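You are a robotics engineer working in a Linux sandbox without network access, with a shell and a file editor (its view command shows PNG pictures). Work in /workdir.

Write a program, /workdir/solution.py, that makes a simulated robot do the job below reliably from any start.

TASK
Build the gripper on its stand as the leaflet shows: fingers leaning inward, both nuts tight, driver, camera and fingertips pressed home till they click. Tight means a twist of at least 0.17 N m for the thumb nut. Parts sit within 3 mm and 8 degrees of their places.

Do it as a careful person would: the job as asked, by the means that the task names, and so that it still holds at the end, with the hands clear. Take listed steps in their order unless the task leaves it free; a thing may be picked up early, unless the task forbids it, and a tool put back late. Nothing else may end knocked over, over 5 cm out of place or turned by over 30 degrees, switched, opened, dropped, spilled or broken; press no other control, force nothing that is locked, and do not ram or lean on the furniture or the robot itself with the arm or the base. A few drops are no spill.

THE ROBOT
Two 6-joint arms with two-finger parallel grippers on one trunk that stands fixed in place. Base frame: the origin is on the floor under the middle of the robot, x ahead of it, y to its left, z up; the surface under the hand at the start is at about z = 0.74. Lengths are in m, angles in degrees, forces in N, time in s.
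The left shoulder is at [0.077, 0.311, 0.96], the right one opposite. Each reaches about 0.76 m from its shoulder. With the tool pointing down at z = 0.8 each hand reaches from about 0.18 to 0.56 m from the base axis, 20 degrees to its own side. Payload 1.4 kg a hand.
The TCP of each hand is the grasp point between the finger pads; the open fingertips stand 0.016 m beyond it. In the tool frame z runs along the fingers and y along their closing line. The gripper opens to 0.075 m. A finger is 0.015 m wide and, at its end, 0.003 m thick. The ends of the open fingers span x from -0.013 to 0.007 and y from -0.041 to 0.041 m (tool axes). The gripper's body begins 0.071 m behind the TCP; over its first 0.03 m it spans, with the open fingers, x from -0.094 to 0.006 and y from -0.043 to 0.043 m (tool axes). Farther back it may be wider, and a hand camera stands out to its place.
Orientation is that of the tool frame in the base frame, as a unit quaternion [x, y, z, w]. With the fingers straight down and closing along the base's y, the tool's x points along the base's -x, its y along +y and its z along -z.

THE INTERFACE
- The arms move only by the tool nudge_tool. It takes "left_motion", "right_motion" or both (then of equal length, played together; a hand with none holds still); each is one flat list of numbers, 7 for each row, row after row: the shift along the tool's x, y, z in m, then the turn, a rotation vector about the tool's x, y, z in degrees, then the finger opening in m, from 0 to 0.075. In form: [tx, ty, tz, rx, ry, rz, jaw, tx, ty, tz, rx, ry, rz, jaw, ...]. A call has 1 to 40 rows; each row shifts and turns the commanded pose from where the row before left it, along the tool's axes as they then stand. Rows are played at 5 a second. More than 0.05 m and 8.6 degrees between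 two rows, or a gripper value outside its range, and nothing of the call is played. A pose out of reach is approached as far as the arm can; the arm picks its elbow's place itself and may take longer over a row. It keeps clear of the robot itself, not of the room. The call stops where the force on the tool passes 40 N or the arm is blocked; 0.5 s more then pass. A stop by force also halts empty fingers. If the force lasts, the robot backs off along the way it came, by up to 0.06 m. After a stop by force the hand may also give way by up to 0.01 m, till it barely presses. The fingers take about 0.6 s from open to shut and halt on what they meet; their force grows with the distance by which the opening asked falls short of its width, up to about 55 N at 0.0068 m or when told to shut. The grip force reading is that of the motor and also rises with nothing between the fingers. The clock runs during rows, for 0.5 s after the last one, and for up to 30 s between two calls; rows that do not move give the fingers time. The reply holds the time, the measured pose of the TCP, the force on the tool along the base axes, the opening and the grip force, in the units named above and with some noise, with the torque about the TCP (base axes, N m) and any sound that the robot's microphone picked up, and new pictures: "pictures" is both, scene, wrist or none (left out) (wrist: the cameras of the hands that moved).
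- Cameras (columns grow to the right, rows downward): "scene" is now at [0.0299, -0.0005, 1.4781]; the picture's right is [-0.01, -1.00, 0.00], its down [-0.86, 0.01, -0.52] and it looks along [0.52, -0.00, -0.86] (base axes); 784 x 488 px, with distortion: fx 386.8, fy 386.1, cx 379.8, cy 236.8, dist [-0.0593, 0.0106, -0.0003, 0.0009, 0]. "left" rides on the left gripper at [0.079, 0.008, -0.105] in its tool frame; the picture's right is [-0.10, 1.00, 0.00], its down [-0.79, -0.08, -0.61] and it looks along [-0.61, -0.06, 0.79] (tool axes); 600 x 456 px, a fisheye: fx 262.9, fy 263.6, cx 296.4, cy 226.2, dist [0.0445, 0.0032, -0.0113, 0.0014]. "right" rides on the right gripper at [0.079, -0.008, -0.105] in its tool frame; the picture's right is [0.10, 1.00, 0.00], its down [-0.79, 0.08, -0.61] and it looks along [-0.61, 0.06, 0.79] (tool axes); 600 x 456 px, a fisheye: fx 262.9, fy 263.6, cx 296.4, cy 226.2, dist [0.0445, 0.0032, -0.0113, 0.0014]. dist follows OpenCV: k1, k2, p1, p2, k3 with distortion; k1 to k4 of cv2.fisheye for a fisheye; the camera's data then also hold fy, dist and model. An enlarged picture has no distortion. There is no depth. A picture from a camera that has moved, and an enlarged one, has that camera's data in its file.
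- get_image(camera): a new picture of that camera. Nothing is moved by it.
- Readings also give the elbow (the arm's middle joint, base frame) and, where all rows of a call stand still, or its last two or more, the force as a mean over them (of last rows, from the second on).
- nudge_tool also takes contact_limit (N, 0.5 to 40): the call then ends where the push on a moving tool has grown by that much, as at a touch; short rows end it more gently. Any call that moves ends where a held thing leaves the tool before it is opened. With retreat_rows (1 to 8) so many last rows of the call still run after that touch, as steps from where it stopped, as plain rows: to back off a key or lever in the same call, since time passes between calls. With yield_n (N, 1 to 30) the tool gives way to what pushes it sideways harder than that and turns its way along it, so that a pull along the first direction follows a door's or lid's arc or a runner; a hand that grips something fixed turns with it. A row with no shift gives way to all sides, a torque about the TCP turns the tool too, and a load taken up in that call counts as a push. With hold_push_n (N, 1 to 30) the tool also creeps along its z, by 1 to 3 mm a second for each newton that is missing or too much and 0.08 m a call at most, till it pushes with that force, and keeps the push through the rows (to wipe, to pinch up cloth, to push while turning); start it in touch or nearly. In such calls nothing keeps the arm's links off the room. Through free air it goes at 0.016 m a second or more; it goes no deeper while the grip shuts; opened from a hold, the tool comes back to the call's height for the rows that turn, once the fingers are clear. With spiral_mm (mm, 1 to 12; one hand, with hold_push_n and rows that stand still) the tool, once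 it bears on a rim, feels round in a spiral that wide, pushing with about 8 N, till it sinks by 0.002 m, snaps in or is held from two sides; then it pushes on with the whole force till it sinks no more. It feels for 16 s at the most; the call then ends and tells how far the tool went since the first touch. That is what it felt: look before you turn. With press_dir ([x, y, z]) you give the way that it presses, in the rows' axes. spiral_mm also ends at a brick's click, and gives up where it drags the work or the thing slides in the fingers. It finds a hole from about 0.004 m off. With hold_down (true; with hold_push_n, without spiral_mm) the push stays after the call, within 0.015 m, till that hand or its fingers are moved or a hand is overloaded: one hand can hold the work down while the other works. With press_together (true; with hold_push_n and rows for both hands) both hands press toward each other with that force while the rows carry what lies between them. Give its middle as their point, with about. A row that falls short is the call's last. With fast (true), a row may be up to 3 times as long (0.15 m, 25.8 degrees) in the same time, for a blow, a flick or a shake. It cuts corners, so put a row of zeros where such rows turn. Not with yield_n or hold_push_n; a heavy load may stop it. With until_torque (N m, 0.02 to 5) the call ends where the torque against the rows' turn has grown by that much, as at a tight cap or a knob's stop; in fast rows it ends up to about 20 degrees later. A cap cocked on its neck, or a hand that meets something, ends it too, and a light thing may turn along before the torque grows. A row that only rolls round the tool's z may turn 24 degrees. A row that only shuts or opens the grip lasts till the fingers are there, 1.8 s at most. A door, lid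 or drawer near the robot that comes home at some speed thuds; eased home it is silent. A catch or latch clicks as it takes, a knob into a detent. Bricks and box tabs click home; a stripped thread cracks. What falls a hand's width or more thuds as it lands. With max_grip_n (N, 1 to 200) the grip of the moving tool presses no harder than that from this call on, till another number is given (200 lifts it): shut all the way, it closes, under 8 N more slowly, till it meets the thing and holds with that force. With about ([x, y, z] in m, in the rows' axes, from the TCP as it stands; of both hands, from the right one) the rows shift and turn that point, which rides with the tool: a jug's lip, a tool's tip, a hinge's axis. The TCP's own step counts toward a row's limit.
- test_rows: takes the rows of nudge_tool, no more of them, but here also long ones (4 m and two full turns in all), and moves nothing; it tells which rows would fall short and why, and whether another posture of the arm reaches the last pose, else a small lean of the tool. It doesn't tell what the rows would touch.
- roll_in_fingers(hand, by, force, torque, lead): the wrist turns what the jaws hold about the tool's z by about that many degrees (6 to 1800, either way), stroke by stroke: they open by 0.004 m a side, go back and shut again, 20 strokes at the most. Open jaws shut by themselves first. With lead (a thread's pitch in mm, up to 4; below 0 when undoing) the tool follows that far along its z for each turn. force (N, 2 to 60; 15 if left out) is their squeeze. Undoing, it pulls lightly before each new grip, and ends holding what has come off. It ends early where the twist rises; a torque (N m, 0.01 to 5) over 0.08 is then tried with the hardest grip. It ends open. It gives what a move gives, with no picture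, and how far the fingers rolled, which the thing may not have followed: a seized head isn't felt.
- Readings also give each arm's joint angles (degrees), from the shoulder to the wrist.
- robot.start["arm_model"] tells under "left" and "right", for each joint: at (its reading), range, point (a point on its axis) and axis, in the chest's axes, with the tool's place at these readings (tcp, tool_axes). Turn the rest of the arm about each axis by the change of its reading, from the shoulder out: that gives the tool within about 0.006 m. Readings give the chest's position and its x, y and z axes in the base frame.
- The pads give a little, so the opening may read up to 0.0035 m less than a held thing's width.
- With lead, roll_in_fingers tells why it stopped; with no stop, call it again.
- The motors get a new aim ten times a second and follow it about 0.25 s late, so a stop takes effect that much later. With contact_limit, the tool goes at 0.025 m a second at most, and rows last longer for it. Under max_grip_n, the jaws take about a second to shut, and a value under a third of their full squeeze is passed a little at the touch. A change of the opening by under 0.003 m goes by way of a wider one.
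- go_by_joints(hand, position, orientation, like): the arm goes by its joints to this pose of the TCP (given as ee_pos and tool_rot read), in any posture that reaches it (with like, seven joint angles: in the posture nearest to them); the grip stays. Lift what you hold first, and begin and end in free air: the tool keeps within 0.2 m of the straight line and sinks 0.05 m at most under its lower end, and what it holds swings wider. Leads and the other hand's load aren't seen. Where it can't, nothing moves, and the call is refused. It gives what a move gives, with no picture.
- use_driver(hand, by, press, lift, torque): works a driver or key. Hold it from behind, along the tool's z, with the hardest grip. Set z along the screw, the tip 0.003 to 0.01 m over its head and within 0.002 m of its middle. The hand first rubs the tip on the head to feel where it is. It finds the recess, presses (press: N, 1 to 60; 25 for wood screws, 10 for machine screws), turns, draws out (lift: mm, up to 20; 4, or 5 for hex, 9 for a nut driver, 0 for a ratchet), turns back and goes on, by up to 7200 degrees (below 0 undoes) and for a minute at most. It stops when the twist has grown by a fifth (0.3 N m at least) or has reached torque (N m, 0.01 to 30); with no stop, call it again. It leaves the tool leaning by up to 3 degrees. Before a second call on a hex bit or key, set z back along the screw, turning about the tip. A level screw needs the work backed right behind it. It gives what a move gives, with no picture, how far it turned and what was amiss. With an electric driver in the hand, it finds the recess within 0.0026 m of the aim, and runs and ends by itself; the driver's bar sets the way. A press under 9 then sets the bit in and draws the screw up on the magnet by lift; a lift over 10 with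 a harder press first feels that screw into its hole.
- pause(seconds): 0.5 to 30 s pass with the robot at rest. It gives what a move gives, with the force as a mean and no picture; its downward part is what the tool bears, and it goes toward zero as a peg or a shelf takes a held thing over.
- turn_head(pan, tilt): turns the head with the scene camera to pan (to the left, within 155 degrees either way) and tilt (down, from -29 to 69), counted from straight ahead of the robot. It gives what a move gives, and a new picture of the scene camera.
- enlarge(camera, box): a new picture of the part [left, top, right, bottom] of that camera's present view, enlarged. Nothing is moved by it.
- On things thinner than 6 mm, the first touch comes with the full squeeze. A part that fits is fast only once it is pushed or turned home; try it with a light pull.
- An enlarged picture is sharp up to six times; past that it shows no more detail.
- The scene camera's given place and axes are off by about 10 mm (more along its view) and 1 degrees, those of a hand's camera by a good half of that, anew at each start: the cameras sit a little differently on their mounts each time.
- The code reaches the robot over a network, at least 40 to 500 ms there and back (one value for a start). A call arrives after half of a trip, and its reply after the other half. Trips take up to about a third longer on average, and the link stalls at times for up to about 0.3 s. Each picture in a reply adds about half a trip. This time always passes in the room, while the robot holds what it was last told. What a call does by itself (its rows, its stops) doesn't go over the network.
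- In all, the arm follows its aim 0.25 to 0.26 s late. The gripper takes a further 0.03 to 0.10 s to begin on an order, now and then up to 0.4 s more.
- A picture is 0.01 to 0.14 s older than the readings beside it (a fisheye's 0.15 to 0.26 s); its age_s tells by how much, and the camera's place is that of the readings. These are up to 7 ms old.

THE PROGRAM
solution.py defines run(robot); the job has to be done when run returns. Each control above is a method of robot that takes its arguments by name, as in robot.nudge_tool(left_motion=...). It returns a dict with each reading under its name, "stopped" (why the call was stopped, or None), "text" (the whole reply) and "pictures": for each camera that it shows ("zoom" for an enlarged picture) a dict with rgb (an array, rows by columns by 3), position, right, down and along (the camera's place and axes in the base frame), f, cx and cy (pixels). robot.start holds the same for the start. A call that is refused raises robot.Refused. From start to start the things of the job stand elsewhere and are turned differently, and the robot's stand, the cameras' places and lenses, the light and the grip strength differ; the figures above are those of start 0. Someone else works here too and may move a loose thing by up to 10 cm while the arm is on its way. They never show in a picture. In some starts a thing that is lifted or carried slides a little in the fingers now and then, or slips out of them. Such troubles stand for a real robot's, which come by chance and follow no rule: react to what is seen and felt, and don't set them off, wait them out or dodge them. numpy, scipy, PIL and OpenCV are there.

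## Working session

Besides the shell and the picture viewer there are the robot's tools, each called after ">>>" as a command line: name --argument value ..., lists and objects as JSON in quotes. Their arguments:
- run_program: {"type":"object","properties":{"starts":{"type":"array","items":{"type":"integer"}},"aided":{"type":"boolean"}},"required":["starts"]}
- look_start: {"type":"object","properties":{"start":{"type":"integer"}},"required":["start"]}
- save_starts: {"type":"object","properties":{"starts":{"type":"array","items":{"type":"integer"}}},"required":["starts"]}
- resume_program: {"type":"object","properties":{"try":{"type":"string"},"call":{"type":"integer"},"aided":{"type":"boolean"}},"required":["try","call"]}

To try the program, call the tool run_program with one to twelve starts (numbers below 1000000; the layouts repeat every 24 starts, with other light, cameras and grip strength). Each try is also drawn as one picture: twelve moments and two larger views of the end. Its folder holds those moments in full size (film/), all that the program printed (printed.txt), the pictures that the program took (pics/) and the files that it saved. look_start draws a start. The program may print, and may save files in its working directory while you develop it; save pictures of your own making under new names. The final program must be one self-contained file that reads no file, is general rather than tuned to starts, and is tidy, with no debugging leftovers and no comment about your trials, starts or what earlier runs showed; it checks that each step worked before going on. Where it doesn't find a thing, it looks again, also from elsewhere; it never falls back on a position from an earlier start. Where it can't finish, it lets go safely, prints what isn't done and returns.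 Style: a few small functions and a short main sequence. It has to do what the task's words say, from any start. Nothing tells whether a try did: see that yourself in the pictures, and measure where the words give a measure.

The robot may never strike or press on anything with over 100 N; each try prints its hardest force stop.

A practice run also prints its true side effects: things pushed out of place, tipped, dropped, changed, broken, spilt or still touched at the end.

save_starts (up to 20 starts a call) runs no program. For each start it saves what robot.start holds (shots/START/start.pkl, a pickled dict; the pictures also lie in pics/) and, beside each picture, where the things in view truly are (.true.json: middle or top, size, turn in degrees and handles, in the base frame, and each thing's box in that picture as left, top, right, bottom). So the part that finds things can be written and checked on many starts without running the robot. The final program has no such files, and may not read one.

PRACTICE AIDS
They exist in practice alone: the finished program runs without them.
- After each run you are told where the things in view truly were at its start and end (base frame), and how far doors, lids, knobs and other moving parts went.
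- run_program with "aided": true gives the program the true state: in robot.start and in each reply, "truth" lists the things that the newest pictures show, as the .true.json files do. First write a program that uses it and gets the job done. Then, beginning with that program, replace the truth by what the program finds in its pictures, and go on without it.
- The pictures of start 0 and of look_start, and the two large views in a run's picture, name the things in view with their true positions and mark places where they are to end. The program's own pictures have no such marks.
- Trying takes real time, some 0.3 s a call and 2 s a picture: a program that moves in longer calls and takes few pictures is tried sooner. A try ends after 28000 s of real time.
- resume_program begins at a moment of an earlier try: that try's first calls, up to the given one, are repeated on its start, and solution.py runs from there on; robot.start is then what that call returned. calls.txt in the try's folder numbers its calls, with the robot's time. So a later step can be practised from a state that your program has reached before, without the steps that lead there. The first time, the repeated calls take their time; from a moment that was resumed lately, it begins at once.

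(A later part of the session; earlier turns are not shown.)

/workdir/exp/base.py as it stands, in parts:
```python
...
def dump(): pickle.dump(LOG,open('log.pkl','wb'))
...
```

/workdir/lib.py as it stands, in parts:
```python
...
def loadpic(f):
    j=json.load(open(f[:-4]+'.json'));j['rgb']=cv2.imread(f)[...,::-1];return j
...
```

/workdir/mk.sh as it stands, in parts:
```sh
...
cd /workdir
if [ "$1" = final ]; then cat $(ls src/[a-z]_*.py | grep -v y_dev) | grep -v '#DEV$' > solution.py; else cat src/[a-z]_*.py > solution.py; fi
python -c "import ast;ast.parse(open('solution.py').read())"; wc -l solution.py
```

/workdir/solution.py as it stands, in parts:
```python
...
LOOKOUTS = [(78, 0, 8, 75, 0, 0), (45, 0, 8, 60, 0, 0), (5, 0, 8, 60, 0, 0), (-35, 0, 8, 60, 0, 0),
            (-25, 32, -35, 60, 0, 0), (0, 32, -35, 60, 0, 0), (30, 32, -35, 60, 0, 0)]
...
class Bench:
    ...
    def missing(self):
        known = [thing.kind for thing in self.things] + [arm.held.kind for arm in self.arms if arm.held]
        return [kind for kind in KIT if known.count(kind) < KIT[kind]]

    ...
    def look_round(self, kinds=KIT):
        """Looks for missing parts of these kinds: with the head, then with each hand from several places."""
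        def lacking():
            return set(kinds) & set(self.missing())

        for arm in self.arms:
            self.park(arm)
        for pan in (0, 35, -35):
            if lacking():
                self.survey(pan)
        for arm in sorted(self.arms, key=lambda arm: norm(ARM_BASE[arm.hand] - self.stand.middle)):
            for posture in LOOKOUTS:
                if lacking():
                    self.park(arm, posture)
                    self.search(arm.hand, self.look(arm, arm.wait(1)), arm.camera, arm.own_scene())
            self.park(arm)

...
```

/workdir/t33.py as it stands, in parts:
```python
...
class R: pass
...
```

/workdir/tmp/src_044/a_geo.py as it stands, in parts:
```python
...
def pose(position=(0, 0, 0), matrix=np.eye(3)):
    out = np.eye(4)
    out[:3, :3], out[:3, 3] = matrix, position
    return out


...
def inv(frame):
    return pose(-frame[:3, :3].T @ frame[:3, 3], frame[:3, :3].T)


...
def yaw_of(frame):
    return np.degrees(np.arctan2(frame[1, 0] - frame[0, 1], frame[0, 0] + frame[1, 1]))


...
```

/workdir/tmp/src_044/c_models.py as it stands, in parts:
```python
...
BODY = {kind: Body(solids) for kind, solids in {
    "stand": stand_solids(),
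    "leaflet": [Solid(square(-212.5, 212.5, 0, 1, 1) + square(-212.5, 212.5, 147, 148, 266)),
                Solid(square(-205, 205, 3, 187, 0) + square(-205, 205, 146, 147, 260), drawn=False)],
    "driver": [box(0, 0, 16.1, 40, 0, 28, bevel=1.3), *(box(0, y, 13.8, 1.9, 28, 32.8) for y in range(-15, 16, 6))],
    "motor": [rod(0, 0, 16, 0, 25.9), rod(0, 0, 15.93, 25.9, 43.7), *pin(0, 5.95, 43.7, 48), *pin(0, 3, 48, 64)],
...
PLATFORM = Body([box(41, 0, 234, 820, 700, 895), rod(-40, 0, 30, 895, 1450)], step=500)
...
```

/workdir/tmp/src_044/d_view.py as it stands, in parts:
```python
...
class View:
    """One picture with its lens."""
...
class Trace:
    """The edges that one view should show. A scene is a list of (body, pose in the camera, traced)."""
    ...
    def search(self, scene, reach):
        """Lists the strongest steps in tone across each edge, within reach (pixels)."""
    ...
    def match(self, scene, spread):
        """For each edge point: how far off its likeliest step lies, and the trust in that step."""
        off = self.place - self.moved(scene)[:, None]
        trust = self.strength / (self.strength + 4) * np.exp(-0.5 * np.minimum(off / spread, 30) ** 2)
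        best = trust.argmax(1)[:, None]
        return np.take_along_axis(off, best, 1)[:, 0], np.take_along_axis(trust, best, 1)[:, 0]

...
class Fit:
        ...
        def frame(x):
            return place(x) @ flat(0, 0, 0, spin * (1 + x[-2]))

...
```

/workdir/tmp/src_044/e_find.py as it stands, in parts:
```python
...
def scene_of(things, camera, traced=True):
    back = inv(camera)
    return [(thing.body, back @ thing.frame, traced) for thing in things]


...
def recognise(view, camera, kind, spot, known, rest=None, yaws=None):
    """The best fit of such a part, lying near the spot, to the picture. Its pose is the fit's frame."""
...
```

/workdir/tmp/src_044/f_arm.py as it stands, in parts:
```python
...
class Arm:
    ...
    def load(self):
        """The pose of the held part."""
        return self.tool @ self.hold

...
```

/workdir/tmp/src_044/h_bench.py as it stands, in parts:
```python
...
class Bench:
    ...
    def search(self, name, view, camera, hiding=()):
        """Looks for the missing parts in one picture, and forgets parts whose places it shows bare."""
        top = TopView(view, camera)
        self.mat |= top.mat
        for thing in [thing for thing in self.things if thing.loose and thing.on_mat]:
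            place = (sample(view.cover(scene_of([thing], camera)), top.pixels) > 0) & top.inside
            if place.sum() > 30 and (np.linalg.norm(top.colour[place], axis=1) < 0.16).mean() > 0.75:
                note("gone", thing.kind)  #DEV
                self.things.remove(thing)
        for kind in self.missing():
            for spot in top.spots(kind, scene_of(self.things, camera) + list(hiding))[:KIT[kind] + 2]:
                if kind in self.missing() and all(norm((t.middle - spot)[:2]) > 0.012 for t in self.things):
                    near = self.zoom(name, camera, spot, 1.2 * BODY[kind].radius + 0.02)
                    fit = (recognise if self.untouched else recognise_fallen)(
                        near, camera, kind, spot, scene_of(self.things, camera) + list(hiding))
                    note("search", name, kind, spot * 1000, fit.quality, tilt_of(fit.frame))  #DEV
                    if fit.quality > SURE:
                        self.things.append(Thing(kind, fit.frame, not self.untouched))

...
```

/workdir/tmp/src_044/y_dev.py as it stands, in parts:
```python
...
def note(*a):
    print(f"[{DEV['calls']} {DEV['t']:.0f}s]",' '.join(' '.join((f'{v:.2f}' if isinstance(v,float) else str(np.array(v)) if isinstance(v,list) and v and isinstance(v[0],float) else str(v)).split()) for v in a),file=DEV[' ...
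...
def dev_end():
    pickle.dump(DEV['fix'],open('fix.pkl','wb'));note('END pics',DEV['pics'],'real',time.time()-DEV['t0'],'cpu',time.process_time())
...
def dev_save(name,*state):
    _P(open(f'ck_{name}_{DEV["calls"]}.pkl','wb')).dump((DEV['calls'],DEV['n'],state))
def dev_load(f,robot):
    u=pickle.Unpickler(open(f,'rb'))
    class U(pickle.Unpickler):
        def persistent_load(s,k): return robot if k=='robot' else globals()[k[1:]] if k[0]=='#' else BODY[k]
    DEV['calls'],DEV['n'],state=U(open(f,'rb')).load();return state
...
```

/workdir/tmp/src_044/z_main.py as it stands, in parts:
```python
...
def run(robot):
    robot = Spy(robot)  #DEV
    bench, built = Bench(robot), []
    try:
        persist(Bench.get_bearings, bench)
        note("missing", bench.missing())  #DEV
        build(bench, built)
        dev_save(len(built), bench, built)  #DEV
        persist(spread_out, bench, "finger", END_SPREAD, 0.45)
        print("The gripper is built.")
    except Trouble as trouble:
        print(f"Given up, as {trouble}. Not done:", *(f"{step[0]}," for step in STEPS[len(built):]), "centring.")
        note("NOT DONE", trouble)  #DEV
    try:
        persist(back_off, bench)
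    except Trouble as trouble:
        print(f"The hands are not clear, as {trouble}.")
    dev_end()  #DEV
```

```bash
cd /workdir && ls runs/044_start172/pics | grep png | head -80 | tr '\n' ' '; echo; head -100 runs/044_start172/calls.txt | cut -c1-150; cat lib.py; cat src/y_dev.py
```

```text
000_left.png 000_right.png 000_scene.png 007_scene.png 008_zoom.png 009_zoom.png 010_zoom.png 012_zoom.png 013_zoom.png 014_zoom.png 015_zoom.png 016_zoom.png 018_zoom.png 019_zoom.png 020_zoom.png 021_zoom.png 022_zoom.png 023_zoom.png 024_zoom.png 025_zoom.png 027_zoom.png 028_zoom.png 029_zoom.png 030_scene.png 031_zoom.png 032_zoom.png 033_zoom.png 034_zoom.png 035_zoom.png 037_zoom.png 038_scene.png 039_zoom.png 040_zoom.png 041_zoom.png 042_zoom.png 043_zoom.png 045_zoom.png 046_scene.png 047_zoom.png 048_zoom.png 049_left.png 050_zoom.png 051_zoom.png 054_left.png 055_zoom.png 058_left.png 059_zoom.png 062_left.png 063_zoom.png 066_left.png 067_zoom.png 070_left.png 071_zoom.png 074_left.png 075_zoom.png 078_right.png 081_right.png 084_right.png 085_zoom.png 087_right.png 089_zoom.png 090_zoom.png 091_zoom.png 093_right.png 095_zoom.png 097_right.png 098_zoom.png 101_right.png 103_scene.png 104_zoom.png 105_zoom.png 106_zoom.png 107_scene.png 108_zoom.png 109_zoom.png 110_zoom.png 111_scene.png 112_zoom.png 113_zoom.png 114_zoom.png 
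1 1.1 s go_by_joints
2 4.5 s nudge_tool
3 5.7 s go_by_joints
4 11.0 s nudge_tool
5 12.9 s turn_head
6 15.1 s enlarge
7 17.9 s enlarge
8 19.1 s enlarge
9 20.2 s enlarge
10 21.5 s enlarge
11 22.6 s enlarge
12 23.6 s enlarge
13 24.9 s enlarge
14 25.5 s enlarge
15 26.2 s enlarge
16 27.0 s enlarge
17 27.6 s enlarge
18 28.2 s enlarge
19 28.7 s enlarge
20 29.3 s enlarge
21 30.3 s enlarge
22 31.3 s enlarge
23 32.3 s enlarge
24 32.8 s enlarge
25 35.4 s turn_head
26 36.7 s enlarge
27 37.8 s enlarge
28 38.9 s enlarge
29 40.3 s enlarge
30 41.0 s enlarge
31 41.7 s enlarge
32 43.9 s turn_head
33 45.4 s enlarge
34 46.5 s enlarge
35 47.6 s enlarge
36 48.8 s enlarge
37 49.4 s enlarge
38 50.1 s enlarge
39 52.5 s turn_head
40 53.6 s enlarge
41 54.8 s enlarge
42 56.5 s nudge_tool
43 57.5 s enlarge
44 58.8 s enlarge
45 61.6 s nudge_tool
46 62.9 s nudge_tool
47 63.8 s enlarge
48 66.7 s nudge_tool
49 67.9 s nudge_tool
50 68.9 s enlarge
51 72.3 s nudge_tool
52 73.5 s nudge_tool
53 74.3 s enlarge
54 77.7 s nudge_tool
55 78.9 s nudge_tool
56 79.8 s enlarge
57 83.0 s nudge_tool
58 84.2 s nudge_tool
59 85.1 s enlarge
60 88.5 s nudge_tool
61 89.7 s nudge_tool
62 90.9 s enlarge
63 95.8 s nudge_tool
64 97.0 s nudge_tool
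65 99.9 s nudge_tool
66 101.1 s nudge_tool
67 104.2 s nudge_tool
68 105.4 s nudge_tool
69 106.1 s enlarge
70 109.0 s nudge_tool
71 110.2 s nudge_tool
72 111.1 s enlarge
73 111.8 s enlarge
74 112.7 s enlarge
75 115.9 s nudge_tool
76 117.1 s nudge_tool
77 118.1 s enlarge
78 121.3 s nudge_tool
79 122.5 s nudge_tool
80 123.3 s enlarge
81 126.4 s nudge_tool
82 127.6 s nudge_tool
83 131.7 s nudge_tool
84 133.4 s turn_head
85 134.6 s enlarge
86 136.8 s enlarge
87 139.5 s enlarge
88 143.3 s turn_head
89 144.4 s enlarge
90 147.1 s enlarge
91 149.6 s enlarge
92 153.8 s turn_head
93 155.1 s enlarge
94 157.7 s enlarge
95 160.6 s enlarge
96 164.9 s turn_head
97 166.0 s enlarge
98 169.4 s nudge_tool
99 170.3 s enlarge
100 174.8 s nudge_tool
import json,os,pickle,sys,time,glob
for _f in sorted(glob.glob('/workdir/src/[a-y]_*.py')): exec(compile(open(_f).read(),_f,'exec'))
np.set_printoptions(precision=2,suppress=True,linewidth=200)
D=np.radians(1)
_s=open('/workdir/pm.py').read();exec(_s[_s.index('def draw'):_s.index('def tool_of')])
def truthpose(t):
    n=t['name'].split()[-1];T=flat(*t['centre'],t['yaw'])@pose(-BODY[n].middle);T[2,3]=t['foot_top_z'][0];return n,T
def loadpic(f):
    j=json.load(open(f[:-4]+'.json'));j['rgb']=cv2.imread(f)[...,::-1];return j
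def widefix(view,things,camera,own,n=40,sd=(.02,3)):
    best=None
    for st in np.random.default_rng(1).normal(size=(n,6))*np.linspace(0,1.5,n)[:,None]:
        d=np.r_[[sd[0]]*3,[sd[1]*D]*3];k=view.focal[0]/263
        f=Fit([view],lambda x:[scene_of(things,nudged(camera,x))+own],d*2,12*k,40*min(k,3),st*d)
        if best is None or f.quality>best.quality: best=f
        if best.quality>.62: break
    return best.quality,nudged(camera,best.x)
import pickle, time, sys, traceback
np.set_printoptions(precision=2,suppress=True,linewidth=250)
DEV={'out':None,'t':0,'fix':[],'n':0,'calls':0,'pics':0,'t0':time.time(),'truth':None}
def wrap(angle,period=360.0): return (angle+period/2)%period-period/2
def note(*a):
    print(f"[{DEV['calls']} {DEV['t']:.0f}s]",' '.join(' '.join((f'{v:.2f}' if isinstance(v,float) else str(np.array(v)) if isinstance(v,list) and v and isinstance(v[0],float) else str(v)).split()) for v in a),file=DEV['out'] or sys.stdout,flush=True)
def note_fix(arm,view,layout,fit,root,camera):
    x=root@fit.x[:6];DEV['n']+=1
    note('fix',DEV['n'],arm.hand,view.model or 'zoom',fit.quality,x[:3]*1000,x[3:]/DEG)
    DEV['fix'].append(dict(hand=arm.hand,q=arm.joints,reading=arm.reading,cmd=arm.command,mount=arm.mount,cam=nudged(camera,x),quality=fit.quality,zoom=view.model!='fisheye',held=arm.held and arm.held.kind,F=arm.reply[arm.hand+'_ft_force'],spread=root@fit.spread[:6,:6]@root.T))
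    note_fit(view,layout(fit.x)[0],DEV['n'])
def note_fit(view,scene,name):
    if DEV['out'] is None: return
    tr=Trace(view,scene);im=(255*(view.rgb/255.)**.75).astype(np.uint8)
    if len(tr.owner):
        tr.search(scene,2.5);off,_=tr.match(scene,.8)
        for p,e in zip(tr.origin,off): cv2.circle(im,(int(round(p[0])),int(round(p[1]))),0 if view.model else 1,(0,255,0) if abs(e)<.8 else (255,0,0),-1)
    cv2.imwrite(f'f{name}.jpg',im[::-1,::-1,::-1],[1,92])
class Spy:
    def __init__(s,robot):
        s.robot,s.start,s.Refused=robot,robot.start,robot.Refused;DEV['out']=open('out.txt','w');DEV['raw']=open('raw.txt','w')
    def __getattr__(s,name):
        def call(**kw):
            r=getattr(s.robot,name)(**kw);DEV['calls']+=1;DEV['t']=r.get('time',DEV['t']);DEV['pics']+=len(r.get('pictures') or ());DEV['truth']=r.get('truth') or DEV['truth'];watch(r)
            extra=[l for l in r['text'].split('\n') if l and not l.startswith(('left_','right_','chest','head','time','right joints','left joints','stops so far'))] if name not in('enlarge','get_image') else []
            extra=[l for l in extra if 'picture' not in l and 'camera' not in l]
            if extra: note('   >>',name,[l[:150] for l in extra])
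            print(DEV['calls'],name,{k:(v if 'motion' not in k else len(v)//7) for k,v in kw.items()},r['text'].replace('\n',' | '),file=DEV['raw'],flush=True)
            return r
        return call
def dev_end():
    pickle.dump(DEV['fix'],open('fix.pkl','wb'));note('END pics',DEV['pics'],'real',time.time()-DEV['t0'],'cpu',time.process_time())
def note_off(name,frame,goal,arm):
    a=arm.joints[0];R=rot(EZ*-a)
    note(name,R@(frame-goal)[:3,3]*1000,R@rotvec(frame@inv(goal))/DEG,'lag',((solve_joints(arm.hand,arm.command)[0]-solve_joints(arm.hand,arm.reading)[0])/DEG).round(1),'b',int(arm.bend(arm.joints)/DEG),'F',np.array(arm.reply[arm.hand+'_ft_force']),'q',DEV['fix'][-1]['quality'])
def note_all(bench,arm,view):
    own=arm.own_scene()
    if arm.held: own[-1]=own[-1][:2]+(True,)
    note_fit(view,scene_of(bench.landmarks(arm),arm.camera)+own,DEV['n'])
class _P(pickle.Pickler):
    def persistent_id(s,o):
        if isinstance(o,Spy): return 'robot'
        if isinstance(o,Body): return next((k for k in BODY if BODY[k] is o),None)
        if isinstance(o,type) and o.__name__ in globals() and globals()[o.__name__] is o and o.__module__==Spy.__module__: return '#'+o.__name__
def dev_save(name,*state):
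    _P(open(f'ck_{name}_{DEV["calls"]}.pkl','wb')).dump((DEV['calls'],DEV['n'],state))
def dev_load(f,robot):
    u=pickle.Unpickler(open(f,'rb'))
    class U(pickle.Unpickler):
        def persistent_load(s,k): return robot if k=='robot' else globals()[k[1:]] if k[0]=='#' else BODY[k]
    DEV['calls'],DEV['n'],state=U(open(f,'rb')).load();return state
def watch(r):
    seen=DEV.setdefault('seen',[]);tcps=[np.array(r[h+'_ee_pos']) for h in HANDS if h+'_ee_pos' in r] or DEV.get('tcps',[]);DEV['tcps']=tcps
    for t in r.get('truth') or []:
        n,c=t['name'].split()[-1],np.array(t['centre'])
        if n not in KIT or t['foot_top_z'][0]>.745 or any(norm(c-p)<.06 for p in tcps): continue
        old=[norm(c-p) for k,p in seen if k==n]
        if not old or min(old)>.004:
            if len(old)>=KIT[n] and (min(old)<.105 or t.get('tilt')): note('! moved',n,round(min(old)*1000),'to',(c[:2]*1000).round(),'tilt',t.get('tilt'))
            seen.append((n,c))
def true_yaw(th):
    T=[t for t in DEV['truth'] or [] if th.kind==t['name'].split()[-1] and norm(t['centre']-th.middle)<.02]
    return T and T[0]['yaw']
def true_pose(th):
    T=[t for t in DEV['truth'] or [] if th.kind==t['name'].split()[-1] and norm(t['centre']-th.middle)<.04]
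    return T and (T[0]['centre'],T[0]['tilt'])
def note_riders(bench,view,camera,q):
    DEV['n']+=1;note_fit(view,scene_of([t for t in bench.things if t.kind!='leaflet'],camera),DEV['n']);B=inv(bench.stand.frame)
    f=lambda L:' '.join(f'{k[0]}{k[-1]}{x:+.1f}' for k,x in sorted(L))
    T=[(t['name'].split()[-1],apply(B,t['centre'])*1000) for t in DEV['truth'] or [] if t['centre'][2]>.81];c=[p[0] for k,p in T if k in('channel','cover','pinion')]
    note('riders',DEV['n'],q,f([(t.kind,apply(B,t.middle)[0]*1000) for t in bench.things if t.kind in MOVABLE and not t.on_mat]),'true',f([(k,p[0]-np.mean(c)) for k,p in T if k in MOVABLE and c]))
def dev_upgrade(bench,built):
    for t in bench.things:
        for k,v in dict(seat=None,doubtful=False,stays_in_reach=True).items(): t.__dict__.setdefault(k,v)
    for i,t in enumerate(built): t.seat=seat_of(STEPS[i],bench.stand,built[:i])
    for a in bench.arms: a.target,a.mishaps=None,[]
    bench.__dict__.setdefault('untouched',False)
DROP=0
def dev_drop(arm):
    rng=DEV.setdefault('rng',np.random.default_rng(int(1e4*sum(arm.robot.start['left_ee_pos']+arm.robot.start['left_ft_force'])+1e6)))
    kinds=DEV.setdefault('drop',list(rng.choice(['driver','motor','pinion','slider','nut','finger','finger','fingertip','fingertip','camera'],2,replace=False)) if rng.random()<DROP else [])
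    if arm.held.kind in kinds:
        kinds.remove(arm.held.kind);note('! DROP',arm.held.kind)
        T=max((nudged(arm.goal,(0,0,0,0,a*DEG,0),PAD) for a in (-38,38)),key=lambda T:min(arm.solve(T)[1],8)+100*T[2,0]*(T[2,0]<-.7))
        arm.play(arm.through(np.linspace(arm.solve(arm.goal)[0],arm.solve(T)[0],7)[1:])+arm.wait(2)+arm.wait(3,OPEN)+arm.wait(3,0))
```

View /workdir/runs/044_start172/pics/007_scene.png

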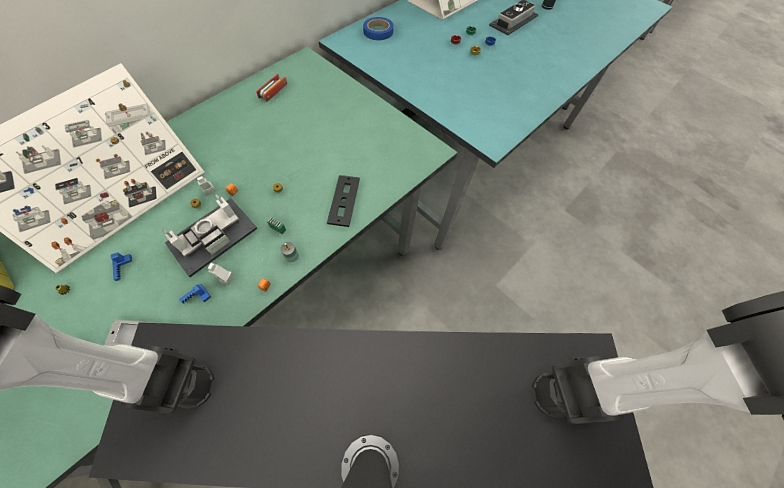

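```bash
cd /workdir && grep -n "PLATFORM" src/*.py | head; python - <<'E'
import cv2,numpy as np
d='runs/044_start172/pics/'
fs=['038_scene','049_left','054_left','074_left','050_zoom','051_zoom']
ims=[cv2.resize(cv2.imread(d+f+'.png'),(640,450)) for f in fs]
cv2.imwrite('tmp/m172.png',np.vstack([np.hstack(ims[:3]),np.hstack(ims[3:])]))
E
```

```text
src/c_models.py:91:PLATFORM = Body([box(41, 0, 234, 820, 700, 895), rod(-40, 0, 30, 895, 1450)], step=500)
src/g_plan.py:56:    platforms = [(PLATFORM, pose(arm.base), 0.012), (PLATFORM, tool @ inv(frames[-1]), 0.009)]
```

View /workdir/tmp/m172.png

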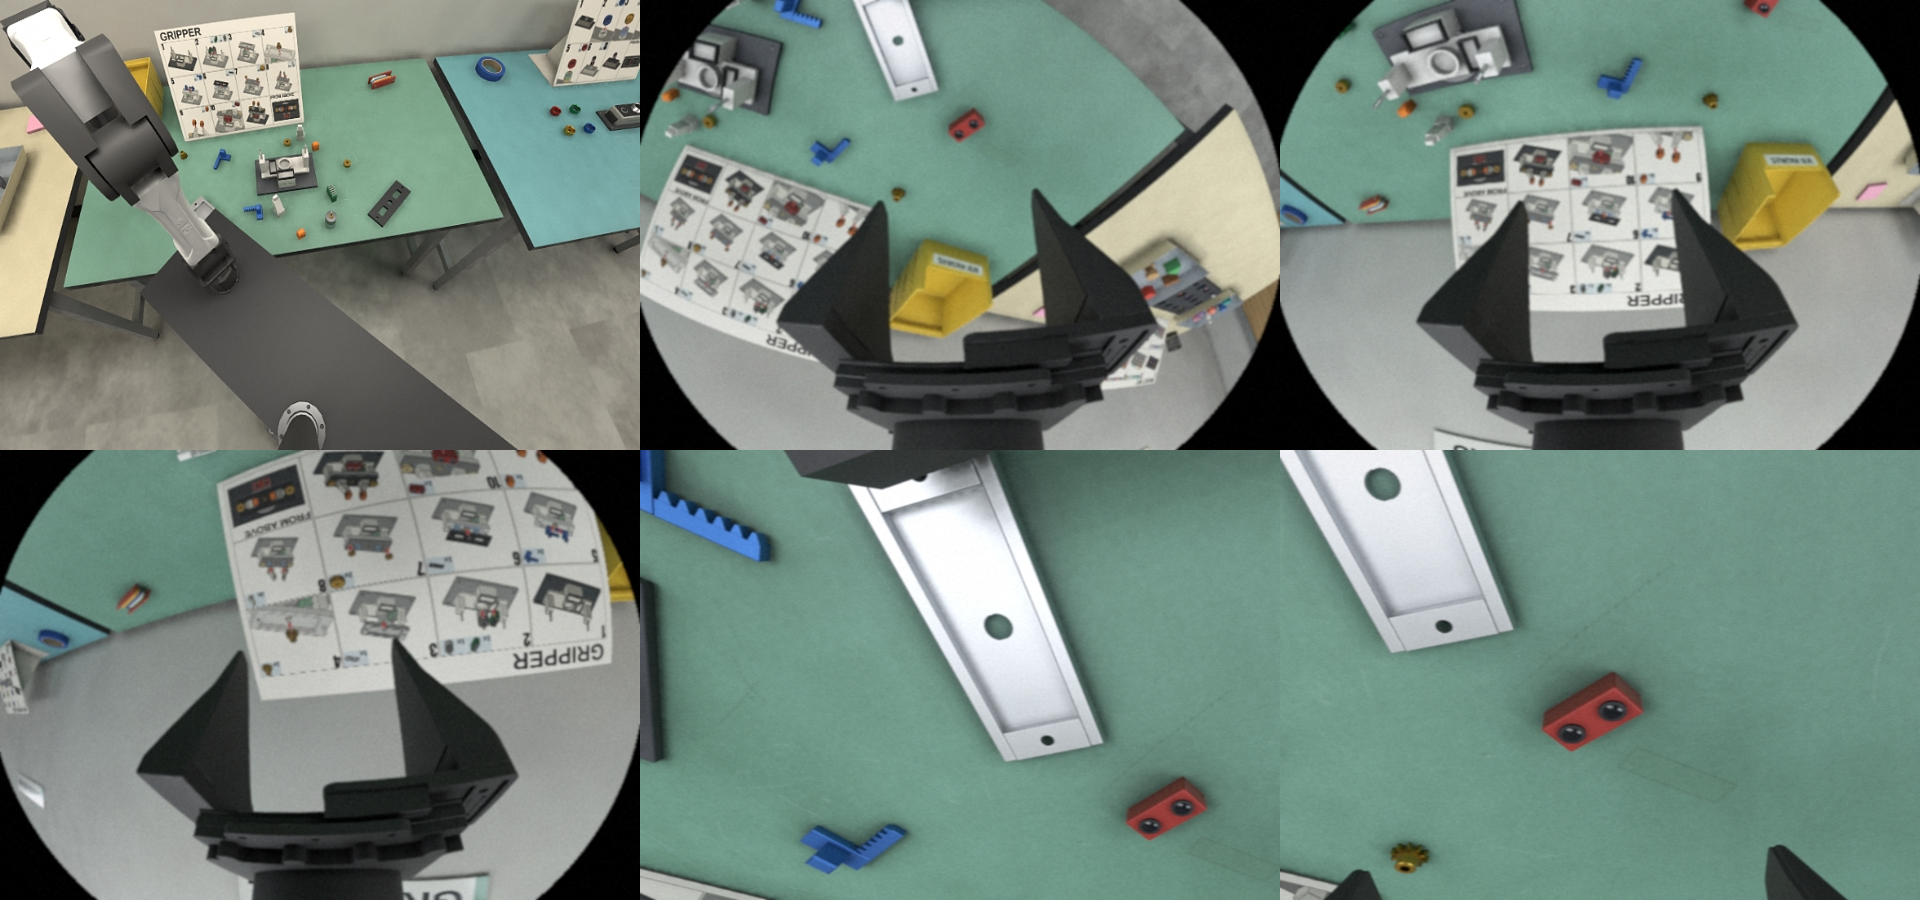

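```bash
cd /workdir && cat mk.sh && ./mk.sh && python - <<'E'
s=open('solution.py').read()
s=s.replace("""        note("missing", bench.missing())""","""        dev_save(0, bench, built); dev_end(); return
        note("missing", bench.missing())""")
s=s.replace("for posture in LOOKOUTS:","for posture in LOOKOUTS[:1]:")
s=s.replace("""                    note("search", name""","""                    pickle.dump((camera,kind,spot),open(f'srch_{DEV["calls"]}.pkl','wb'))
                    note("search", name""")
open('solution.py','w').write(s)
E
cat src/d_view.py
```

```text
#!/bin/bash
cd /workdir
if [ "$1" = final ]; then cat $(ls src/[a-z]_*.py | grep -v y_dev) | grep -v '#DEV$' > solution.py; else cat src/[a-z]_*.py > solution.py; fi
python -c "import ast;ast.parse(open('solution.py').read())"; wc -l solution.py
2268 solution.py


# ---------------------------------------------------------------- pictures and fitting shapes to them

class View:
    """One picture with its lens."""

    def __init__(self, picture):
        self.rgb = np.asarray(picture["rgb"])
        self.height, self.width = self.rgb.shape[:2]
        self.model, self.dist = picture.get("model"), picture.get("dist")
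        self.focal = np.array([picture["f"], picture.get("fy", picture["f"])])
        self.centre = np.array([picture["cx"], picture["cy"]]) - 0.5
        axes = np.array([picture["right"], picture["down"], picture["along"]]).T
        self.told = pose(picture["position"], Rotation.from_matrix(axes).as_matrix())
        self.tone = cv2.GaussianBlur(100 * np.log(self.rgb.astype(np.float32) + 40), (0, 0), 0.7)
        self.grains = {}

    def project(self, points):
        """Pixels of points given in the camera's frame."""
        points = np.asarray(points, float)
        if self.model == "fisheye":
            off = np.maximum(np.hypot(points[..., :1], points[..., 1:2]), 1e-9)
            angle = np.arctan2(off, points[..., 2:])
            bent = 1 + sum(k * np.minimum(angle, 1.4) ** (2 * i + 2) for i, k in enumerate(self.dist))
            return points[..., :2] / off * angle * bent * self.focal + self.centre
        at = points[..., :2] / np.maximum(points[..., 2:], 1e-3)
        if self.model == "radial":
            k1, k2, p1, p2, k3 = self.dist
            x, y = at[..., :1], at[..., 1:]
            r2 = np.minimum(x * x + y * y, 2.5)
            at = at * (1 + k1 * r2 + k2 * r2 ** 2 + k3 * r2 ** 3) + np.concatenate(
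                [2 * p1 * x * y + p2 * (r2 + 2 * x * x), p1 * (r2 + 2 * y * y) + 2 * p2 * x * y], -1)
        return at * self.focal + self.centre

    def shows(self, pixels, border=4):
        inside = (pixels > border).all(-1) & (pixels < np.array([self.width, self.height]) - 1 - border).all(-1)
        if self.model == "fisheye":
            inside &= np.linalg.norm(pixels - self.centre, axis=-1) < 1.13 * self.focal[0] - border
        return inside

    def cover(self, scene):
        """A mask of the pixels that the bodies of a scene cover."""
        mask = np.zeros((self.height, self.width), np.uint8)
        for body, frame, _ in scene:
            for solid in body.filled:
                corners = apply(frame, solid.corners)
                if corners[:, 2].min() > 0.005:
                    cv2.fillConvexPoly(mask, cv2.convexHull((8 * self.project(corners)).astype(np.int32)), 1, shift=3)
        return mask

    def grain(self, shrink):
        """The direction and sureness of the edge at each pixel of the shrunk picture."""
        if shrink not in self.grains:
            small = cv2.resize(self.tone, None, fx=1 / shrink, fy=1 / shrink, interpolation=cv2.INTER_AREA)
            dx, dy = (cv2.Sobel(small, cv2.CV_32F, *order) / 8 for order in ((1, 0), (0, 1)))
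            xx, yy, xy = (dx * dx).sum(2), (dy * dy).sum(2), (dx * dy).sum(2)
            size = np.sqrt(xx + yy) + 1e-6
            self.grains[shrink] = np.dstack([xx - yy, 2 * xy]) / (size * (size + 6))[..., None]
        return self.grains[shrink]


def sample(image, pixels):
    at = np.ascontiguousarray(pixels, np.float32).reshape(len(pixels), -1, 2)
    out = cv2.remap(image, at, None, cv2.INTER_LINEAR, borderMode=cv2.BORDER_REPLICATE)
    return out.reshape(pixels.shape[:-1] + image.shape[2:])


class Trace:
    """The edges that one view should show. A scene is a list of (body, pose in the camera, traced)."""

    def __init__(self, view, scene):
        self.view, self.pieces = view, []
        for index, (body, frame, traced) in enumerate(scene):
            if not traced:
                continue
            numbers, points = body.edges_from(inv(frame)[:3, 3])
            sharp = apply(frame, body.points[numbers])
            pixels = view.project(sharp)
            stride = view.project(sharp + body.along[numbers] @ frame[:3, :3].T * MM) - pixels
            cell = np.column_stack([pixels // 2.5, np.arctan2(*stride.T) % np.pi // 0.8])
            scale = view.focal[0] * MM / np.linalg.norm(sharp, axis=1)
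            seen = np.flatnonzero(view.shows(pixels) & (sharp[:, 2] > 0.01)
                                  & (np.linalg.norm(stride, axis=1) > 0.2 * scale))
            for other, there, _ in scene:
                seen = seen[~other.hides(apply(inv(there), sharp[seen]), inv(there)[:3, 3])]
            seen = seen[np.unique(cell[seen], axis=0, return_index=True)[1]]
            self.pieces.append((index, numbers[seen], points[seen], body.along[numbers[seen]]))
        self.owner = np.concatenate([np.full(len(p[1]), p[0]) for p in self.pieces])

    def points(self, scene, slide=0.0):
        return np.vstack([apply(scene[index][1], points + slide * along) for index, _, points, along in self.pieces])

    def pixels(self, scene, slide=0.0):
        return self.view.project(self.points(scene, slide))

    def aim(self, scene):
        self.origin = self.pixels(scene)
        self.tangent = unit(self.pixels(scene, 0.1 * MM) - self.origin)
        self.normal = self.tangent[:, ::-1] * (1, -1)

    def search(self, scene, reach):
        """Lists the strongest steps in tone across each edge, within reach (pixels)."""
        self.aim(scene)
        stride = max(0.5, reach / 14)
        across = np.arange(-reach - 1.5, reach + 1.6, stride)
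        spots = (self.origin[:, None, None] + across[:, None, None] * self.normal[:, None, None]
                 + np.array([-1.5, 0, 1.5])[:, None] * self.tangent[:, None, None])
        profile = sample(self.view.tone, spots).mean(2)
        step = np.linalg.norm(profile[:, 2:] - profile[:, :-2], axis=2) / (2 * stride)
        before, here, after = step[:, :-2], step[:, 1:-1], step[:, 2:]
        strength = np.where((here > before) & (here >= after) & (here > 1.6), here, 0)
        place = across[2:-2] + stride * (after - before) / np.maximum(2 * (2 * here - before - after), 1e-6)
        best = np.argsort(-strength, axis=1)[:, :4]
        self.strength = np.take_along_axis(strength, best, 1)
        self.place = np.where(self.strength > 0, np.take_along_axis(place, best, 1), 1e3)

    def moved(self, scene):
        return ((self.pixels(scene) - self.origin) * self.normal).sum(1)

    def match(self, scene, spread):
        """For each edge point: how far off its likeliest step lies, and the trust in that step."""
        off = self.place - self.moved(scene)[:, None]
        trust = self.strength / (self.strength + 4) * np.exp(-0.5 * np.minimum(off / spread, 30) ** 2)
        best = trust.argmax(1)[:, None]
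        return np.take_along_axis(off, best, 1)[:, 0], np.take_along_axis(trust, best, 1)[:, 0]

    def agreement(self, pixels, some, shrink):
        """How well the picture's edges run like some of ours, for each of many sets of their pixels."""
        nx, ny = self.normal[some].T
        found = sample(self.view.grain(shrink), (pixels + 0.5) / shrink - 0.5)
        return np.einsum("nsk,nk->s", found, np.column_stack([nx * nx - ny * ny, 2 * nx * ny])) / len(nx)

    def scores(self, scene, shifts):
        """The agreement for each of these shifts of the camera."""
        self.aim(scene)
        some = slice(None, None, max(1, len(self.origin) // 100))
        return self.agreement(self.view.project(self.points(scene)[some, None] - shifts), some, 2)

    def best_shift(self, scene, reach):
        """The shift in the picture, within reach (pixels), at which the edges fit best, and how well."""
        self.aim(scene)
        shrink = max(1, round(reach / 13))
        some = slice(None, None, max(1, len(self.origin) // 250))
        span = shrink * np.arange(-int(reach / shrink), int(reach / shrink) + 1)
        shifts = np.stack(np.meshgrid(span, span), -1).reshape(-1, 2)
        score = self.agreement(self.origin[some, None] + shifts, some, shrink)
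        return shifts[score.argmax()], float(score.max())


class Fit:
    """Finds the numbers x for which the scenes of layout(x), one for each view, fit the pictures.

    doubt is how far each number may be from zero; reach is how far off (pixels) the edges may lie at first,
    after a search by plain shifts of up to sweep pixels."""

    def __init__(self, views, layout, doubt, reach=6.0, sweep=0.0, start=None):
        self.views, self.layout, self.doubt = views, layout, np.asarray(doubt, float)
        self.x = np.zeros(len(doubt)) if start is None else np.array(start, float)
        self.quality, self.support, self.spread = 0.0, -np.inf, np.diag(self.doubt ** 2)
        if not self.retrace():
            return
        if sweep:
            shifts = [t.best_shift(s, sweep)[0] for t, s in zip(self.traces, layout(self.x))]
            for _ in range(2):
                self.improve([(t.normal @ by - t.moved(s), np.full(len(t.normal), 2 / len(t.normal)))
                              for t, s, by in zip(self.traces, layout(self.x), shifts)], max(1.0, sweep / 16))
            if not self.retrace():
                return
        while reach > 2.5:
            self.settle(reach, 2)
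            reach *= 0.6
        if self.retrace():
            self.settle(2.5, 3)
            self.settle(1.8, 4)
            agree = np.concatenate([abs(t.match(s, 0.8)[0]) < 0.8 for t, s in zip(self.traces, layout(self.x))])
            self.quality, self.support = agree.sum() / max(len(agree), 40), (agree - 0.45).sum()

    def retrace(self):
        self.traces = [Trace(view, scene) for view, scene in zip(self.views, self.layout(self.x))]
        return all(len(trace.owner) >= 8 for trace in self.traces)

    def settle(self, reach, rounds):
        for trace, scene in zip(self.traces, self.layout(self.x)):
            trace.search(scene, reach)
        for _ in range(rounds):
            self.improve([t.match(s, reach / 2.5) for t, s in zip(self.traces, self.layout(self.x))], reach / 1.5)

    def improve(self, matches, noise):
        def moved(x):
            return np.concatenate([t.moved(s) for t, s in zip(self.traces, self.layout(x))])

        here = moved(self.x)
        slopes = np.column_stack([(moved(self.x + 1e-3 * step) - here) * 1e3 for step in np.diag(self.doubt)])
        off, trust = (np.concatenate(column) for column in zip(*matches))
        weighted = slopes.T * trust / noise ** 2
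        spread = np.linalg.inv(weighted @ slopes + np.eye(len(self.x)))
        self.x = self.x + self.doubt * (spread @ (weighted @ off - self.x / self.doubt))
        self.spread = spread * np.outer(self.doubt, self.doubt)


def nudged(frame, x, about=(0, 0, 0)):
    """The frame shifted by x[:3] and turned by x[3:6] about a point, all in its own axes."""
    return frame @ pose(np.add(about, x[:3]), rot(x[3:6])) @ pose(np.negative(about))


def fit_part(view, body, place, hiding, doubt, sweep=0.0, start=None):
    """Fits one body, whose pose in the camera is place(x), looking up to sweep (mm) aside. That pose is the fit's frame.

    Two more numbers take up a turn of the pinion's teeth, and errors in size, which would else be taken for distance."""
    middle = apply(place(np.zeros(len(doubt))), body.middle)
    scale = view.focal[0] * MM / norm(middle)

    def fitted(spin):
        def frame(x):
            return place(x) @ flat(0, 0, 0, spin * (1 + x[-2]))

        fit = Fit([view], lambda x: [[(body, shifted(frame(x), middle * x[-1]), True)] + hiding],
                  [*doubt, 0.5, 0.15 * MM / body.radius], max(4, (0.8 + sweep / 12) * scale), sweep * scale,
                  start and (*start, 0, 0))
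        fit.frame = frame(fit.x)
        return fit

    plain = fitted(0)
    if body is BODY["pinion"] and plain.quality < 0.7:
        return better(plain, best_of(map(fitted, (7, -7, 15, -15))))
    return plain


def better(first, second):
    """The first fit, unless the second is clearly better."""
    return second if second.quality > first.quality + 0.05 and second.support > first.support + 6 else first


def best_of(fits):
    return max(fits, key=lambda fit: fit.quality)
```

>>> run_program --starts '[172]'

```text
start 172: the program ran to its end; ended at 54 s after 44 calls; force stops 0; side effects: none; picture: runs/045_start172/film.png
truly, at the start (base frame, m): gear motor middle [0.358, 0.201, 0.772], turned 129.0 degrees; guide channel middle [0.16, 0.492, 0.748], turned -92.0 degrees; pinion middle [0.255, 0.725, 0.751], turned -59.0 degrees; slotted cover middle [0.519, 0.088, 0.744], turned 173.0 degrees; toothed slider middle [0.247, 0.403, 0.757], turned -45.0 degrees; gripper finger middle [0.298, 0.346, 0.774], turned -106.0 degrees; toothed slider middle [0.316, 0.601, 0.757], turned 25.0 degrees; gripper finger middle [0.541, 0.448, 0.774], turned 35.0 degrees; motor driver middle [0.433, 0.246, 0.756], turned -29.0 degrees; thumb nut middle [0.498, 0.471, 0.747], turned 129.0 degrees; rubber fingertip middle [0.281, 0.25, 0.753], turned 68.0 degrees; thumb nut middle [0.551, 0.264, 0.747], turned -150.0 degrees; rubber fingertip middle [0.541, 0.384, 0.753], turned 57.0 degrees; palm camera middle [0.115, 0.626, 0.754], turned 25.0 degrees; leaflet middle [0.515, 0.692, 0.873], turned -43.0 degrees
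truly, at the end (base frame, m): gear motor middle [0.358, 0.201, 0.772], turned 129.0 degrees; guide channel middle [0.16, 0.492, 0.748], turned -92.0 degrees; pinion middle [0.255, 0.725, 0.751], turned -59.0 degrees; slotted cover middle [0.519, 0.088, 0.744], turned 173.0 degrees; toothed slider middle [0.247, 0.403, 0.757], turned -45.0 degrees; gripper finger middle [0.298, 0.346, 0.774], turned -106.0 degrees; toothed slider middle [0.316, 0.601, 0.757], turned 25.0 degrees; gripper finger middle [0.541, 0.448, 0.774], turned 35.0 degrees; motor driver middle [0.433, 0.246, 0.756], turned -29.0 degrees; thumb nut middle [0.498, 0.471, 0.747], turned 129.0 degrees; rubber fingertip middle [0.281, 0.25, 0.753], turned 68.0 degrees; thumb nut middle [0.551, 0.264, 0.747], turned -150.0 degrees; rubber fingertip middle [0.541, 0.384, 0.753], turned 57.0 degrees; palm camera middle [0.115, 0.626, 0.754], turned 25.0 degrees
```

```bash
cd /workdir && cp tmp/final_044.py solution.py; cat runs/045_start172/out.txt | cut -c1-200; ls runs/045_start172 runs/045_start172/pics | grep -v json | tr '\n' ' '
```

```text
[0 0s] mount left [-0.5 0.07 1.41] [-0.26 -0.22 0.01] 0.83
[2 4s] mount right [ 5.58 -3.95 2.98] [ 0.11 -0.2 -0.16] 0.90
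[6 13s] stand 0.60 0.93
[6 13s] leaflet 1.00 [array([529.96, 689.96, 873. ])]
[7 13s] search scene channel [124.27 719.53 745.46] 0.13 0.00
[8 13s] search scene channel [111.86 558.26 745.46] 0.19 0.00
[9 13s] search scene channel [990.18 357.28 745.46] 0.21 0.00
[10 13s] search scene cover [525.59 84.68 742.76] 0.99 0.00
[11 13s] search scene slider [265.91 400.6 752.25] 0.95 0.00
[12 13s] search scene slider [339.64 609.5 752.25] 0.88 0.00
[13 13s] search scene camera [924.87 350.07 750.04] 0.39 0.00
[14 13s] search scene camera [182.82 783.96 750.04] 0.28 0.00
[15 13s] search scene camera [ 47.23 490.59 750.04] 0.23 0.00
[16 13s] search scene fingertip [289.19 254.27 749.06] 0.90 0.00
[17 13s] search scene fingertip [553.34 382.65 749.06] 0.96 0.00
[18 13s] search scene nut [561.36 263.21 744.9 ] 0.84 0.00
[19 13s] search scene nut [511.7 471.78 744.9 ] 0.89 0.00
[20 13s] search scene pinion [269.9 727.18 747.7 ] 0.88 0.00
[21 13s] search scene finger [308.06 348.25 763.62] 0.95 0.00
[22 13s] search scene finger [552.31 444.98 763.62] 0.91 0.00
[23 13s] search scene motor [365.28 200.76 780. ] 0.86 0.00
[24 13s] search scene driver [431.01 236.19 751.48] 0.80 0.00
[24 13s] fix 1 left fisheye 0.71 [ 5.84 -0.93 7. ] [-2.96 0.7 -0.76]
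[24 13s] fix 2 right fisheye 0.76 [ 18.24 -13.68 -0.48] [-4.4 -0.33 2.78]
[26 33s] search scene channel [124.28 722. 745.46] 0.13 0.00
[27 33s] search scene channel [111.87 560.73 745.46] 0.21 0.00
[28 33s] search scene channel [990.2 354.79 745.46] 0.26 0.00
[29 33s] search scene camera [924.9 350.05 750.04] 0.40 0.00
[30 33s] search scene camera [ 42.31 490.58 750.04] 0.21 0.00
[31 33s] search scene camera [182.84 786.42 750.04] 0.31 0.00
[33 41s] search scene channel [124.22 553.59 745.46] 0.22 0.00
[34 41s] search scene channel [990.13 357.59 745.46] 0.25 0.00
[35 41s] search scene channel [268.12 848.85 745.46] 0.24 0.00
[36 41s] search scene camera [927.25 350.63 750.04] 0.39 0.00
[37 41s] search scene camera [983.95 323.51 750.04] 0.40 0.00
[38 41s] search scene camera [281.34 883.13 750.04] 0.20 0.00
[40 48s] search scene channel [990.04 354.52 745.46] 0.19 0.00
[41 48s] search scene camera [924.61 347.08 750.04] 0.41 0.00
[42 52s] fix 3 left fisheye 0.69 [0.16 2.09 5.94] [ 0.64 -0.38 -0.4 ]
[43 52s] search left channel [173.67 509.48 745.46] 0.71 0.00
[44 52s] search left camera [131.27 635.33 750.04] 0.94 0.00
[44 52s] END pics 40 real 71.73 cpu 21.83
runs/045_start172: calls.txt ck_0_44.pkl f1.jpg f2.jpg f3.jpg film film.png fix.pkl out.txt pics printed.txt raw.txt solution.py srch_10.pkl srch_11.pkl srch_12.pkl srch_13.pkl srch_14.pkl srch_15.pkl srch_16.pkl srch_17.pkl srch_18.pkl srch_19.pkl srch_20.pkl srch_21.pkl srch_22.pkl srch_23.pkl srch_24.pkl srch_26.pkl srch_27.pkl srch_28.pkl srch_29.pkl srch_30.pkl srch_31.pkl srch_33.pkl srch_34.pkl srch_35.pkl srch_36.pkl srch_37.pkl srch_38.pkl srch_40.pkl srch_41.pkl srch_43.pkl srch_44.pkl srch_7.pkl srch_8.pkl srch_9.pkl  runs/045_start172/pics: 000_left.png 000_right.png 000_scene.png 007_scene.png 008_zoom.png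 009_zoom.png 010_zoom.png 012_zoom.png 013_zoom.png 014_zoom.png 015_zoom.png 016_zoom.png 018_zoom.png 019_zoom.png 020_zoom.png 021_zoom.png 022_zoom.png 023_zoom.png 024_zoom.png 025_zoom.png 026_zoom.png 028_zoom.png 029_zoom.png 030_scene.png 031_zoom.png 032_zoom.png 033_zoom.png 034_zoom.png 035_zoom.png 036_zoom.png 038_scene.png 039_zoom.png 040_zoom.png 041_zoom.png 042_zoom.png 043_zoom.png 044_zoom.png 046_scene.png 047_zoom.png 048_zoom.png 049_left.png 050_zoom.png 051_zoom.png 
```

```bash
cd /workdir && cat > t60.py <<'E'
exec(open('t33.py').read().split("if __name__")[0])
b,built=dev_load('runs/045_start172/ck_0_44.pkl',R())
cam,kind,spot=pickle.load(open('runs/045_start172/srch_43.pkl','rb'))
known=scene_of([t for t in b.things if t.kind not in('channel','camera')],cam)
ims=[]
for run in ('045','044'):
    v=View(loadpic(f'runs/{run}_start172/pics/050_zoom.png'))
    for extra in ([],[(PLATFORM,inv(cam)@pose(b.arms[0].base),False)]):
        f=recognise(v,cam,kind,spot,known+extra);print(run,f.quality,f.support,f.frame[:3,3]*1000,yaw_of(f.frame),f.x)
    sc=[(BODY[kind],inv(cam)@f.frame,True)]
    tr=Trace(v,sc);im=v.rgb.copy();tr.search(sc,2.5);off,_=tr.match(sc,.8)
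    for p,e in zip(tr.origin,off): cv2.circle(im,(int(round(p[0])),int(round(p[1]))),1,(0,255,0) if abs(e)<.8 else (255,0,0),-1)
    ims.append(im[...,::-1])
for n in (55,59): ims.append(cv2.resize(cv2.imread(f'runs/044_start172/pics/0{n}_zoom.png'),ims[0].shape[1::-1]))
cv2.imwrite('tmp/m172b.png',np.vstack([np.hstack(ims[:2]),np.hstack(ims[2:])]))
E
python t60.py
```

```text
045 0.711217183770883 218.89999999999998 [170.74 496.37 740.  ] 87.16963247000778 [-0.   -0.01  0.    0.06]
045 0.711217183770883 218.89999999999998 [170.74 496.37 740.  ] 87.16963247000778 [-0.   -0.01  0.    0.06]
044 0.6239620403321471 146.64999999999998 [170.25 498.57 740.  ] 87.1783424776655 [-0.   -0.01  0.   -0.01]
044 0.6239620403321471 146.64999999999998 [170.25 498.57 740.  ] 87.1783424776655 [-0.   -0.01  0.   -0.01]
```

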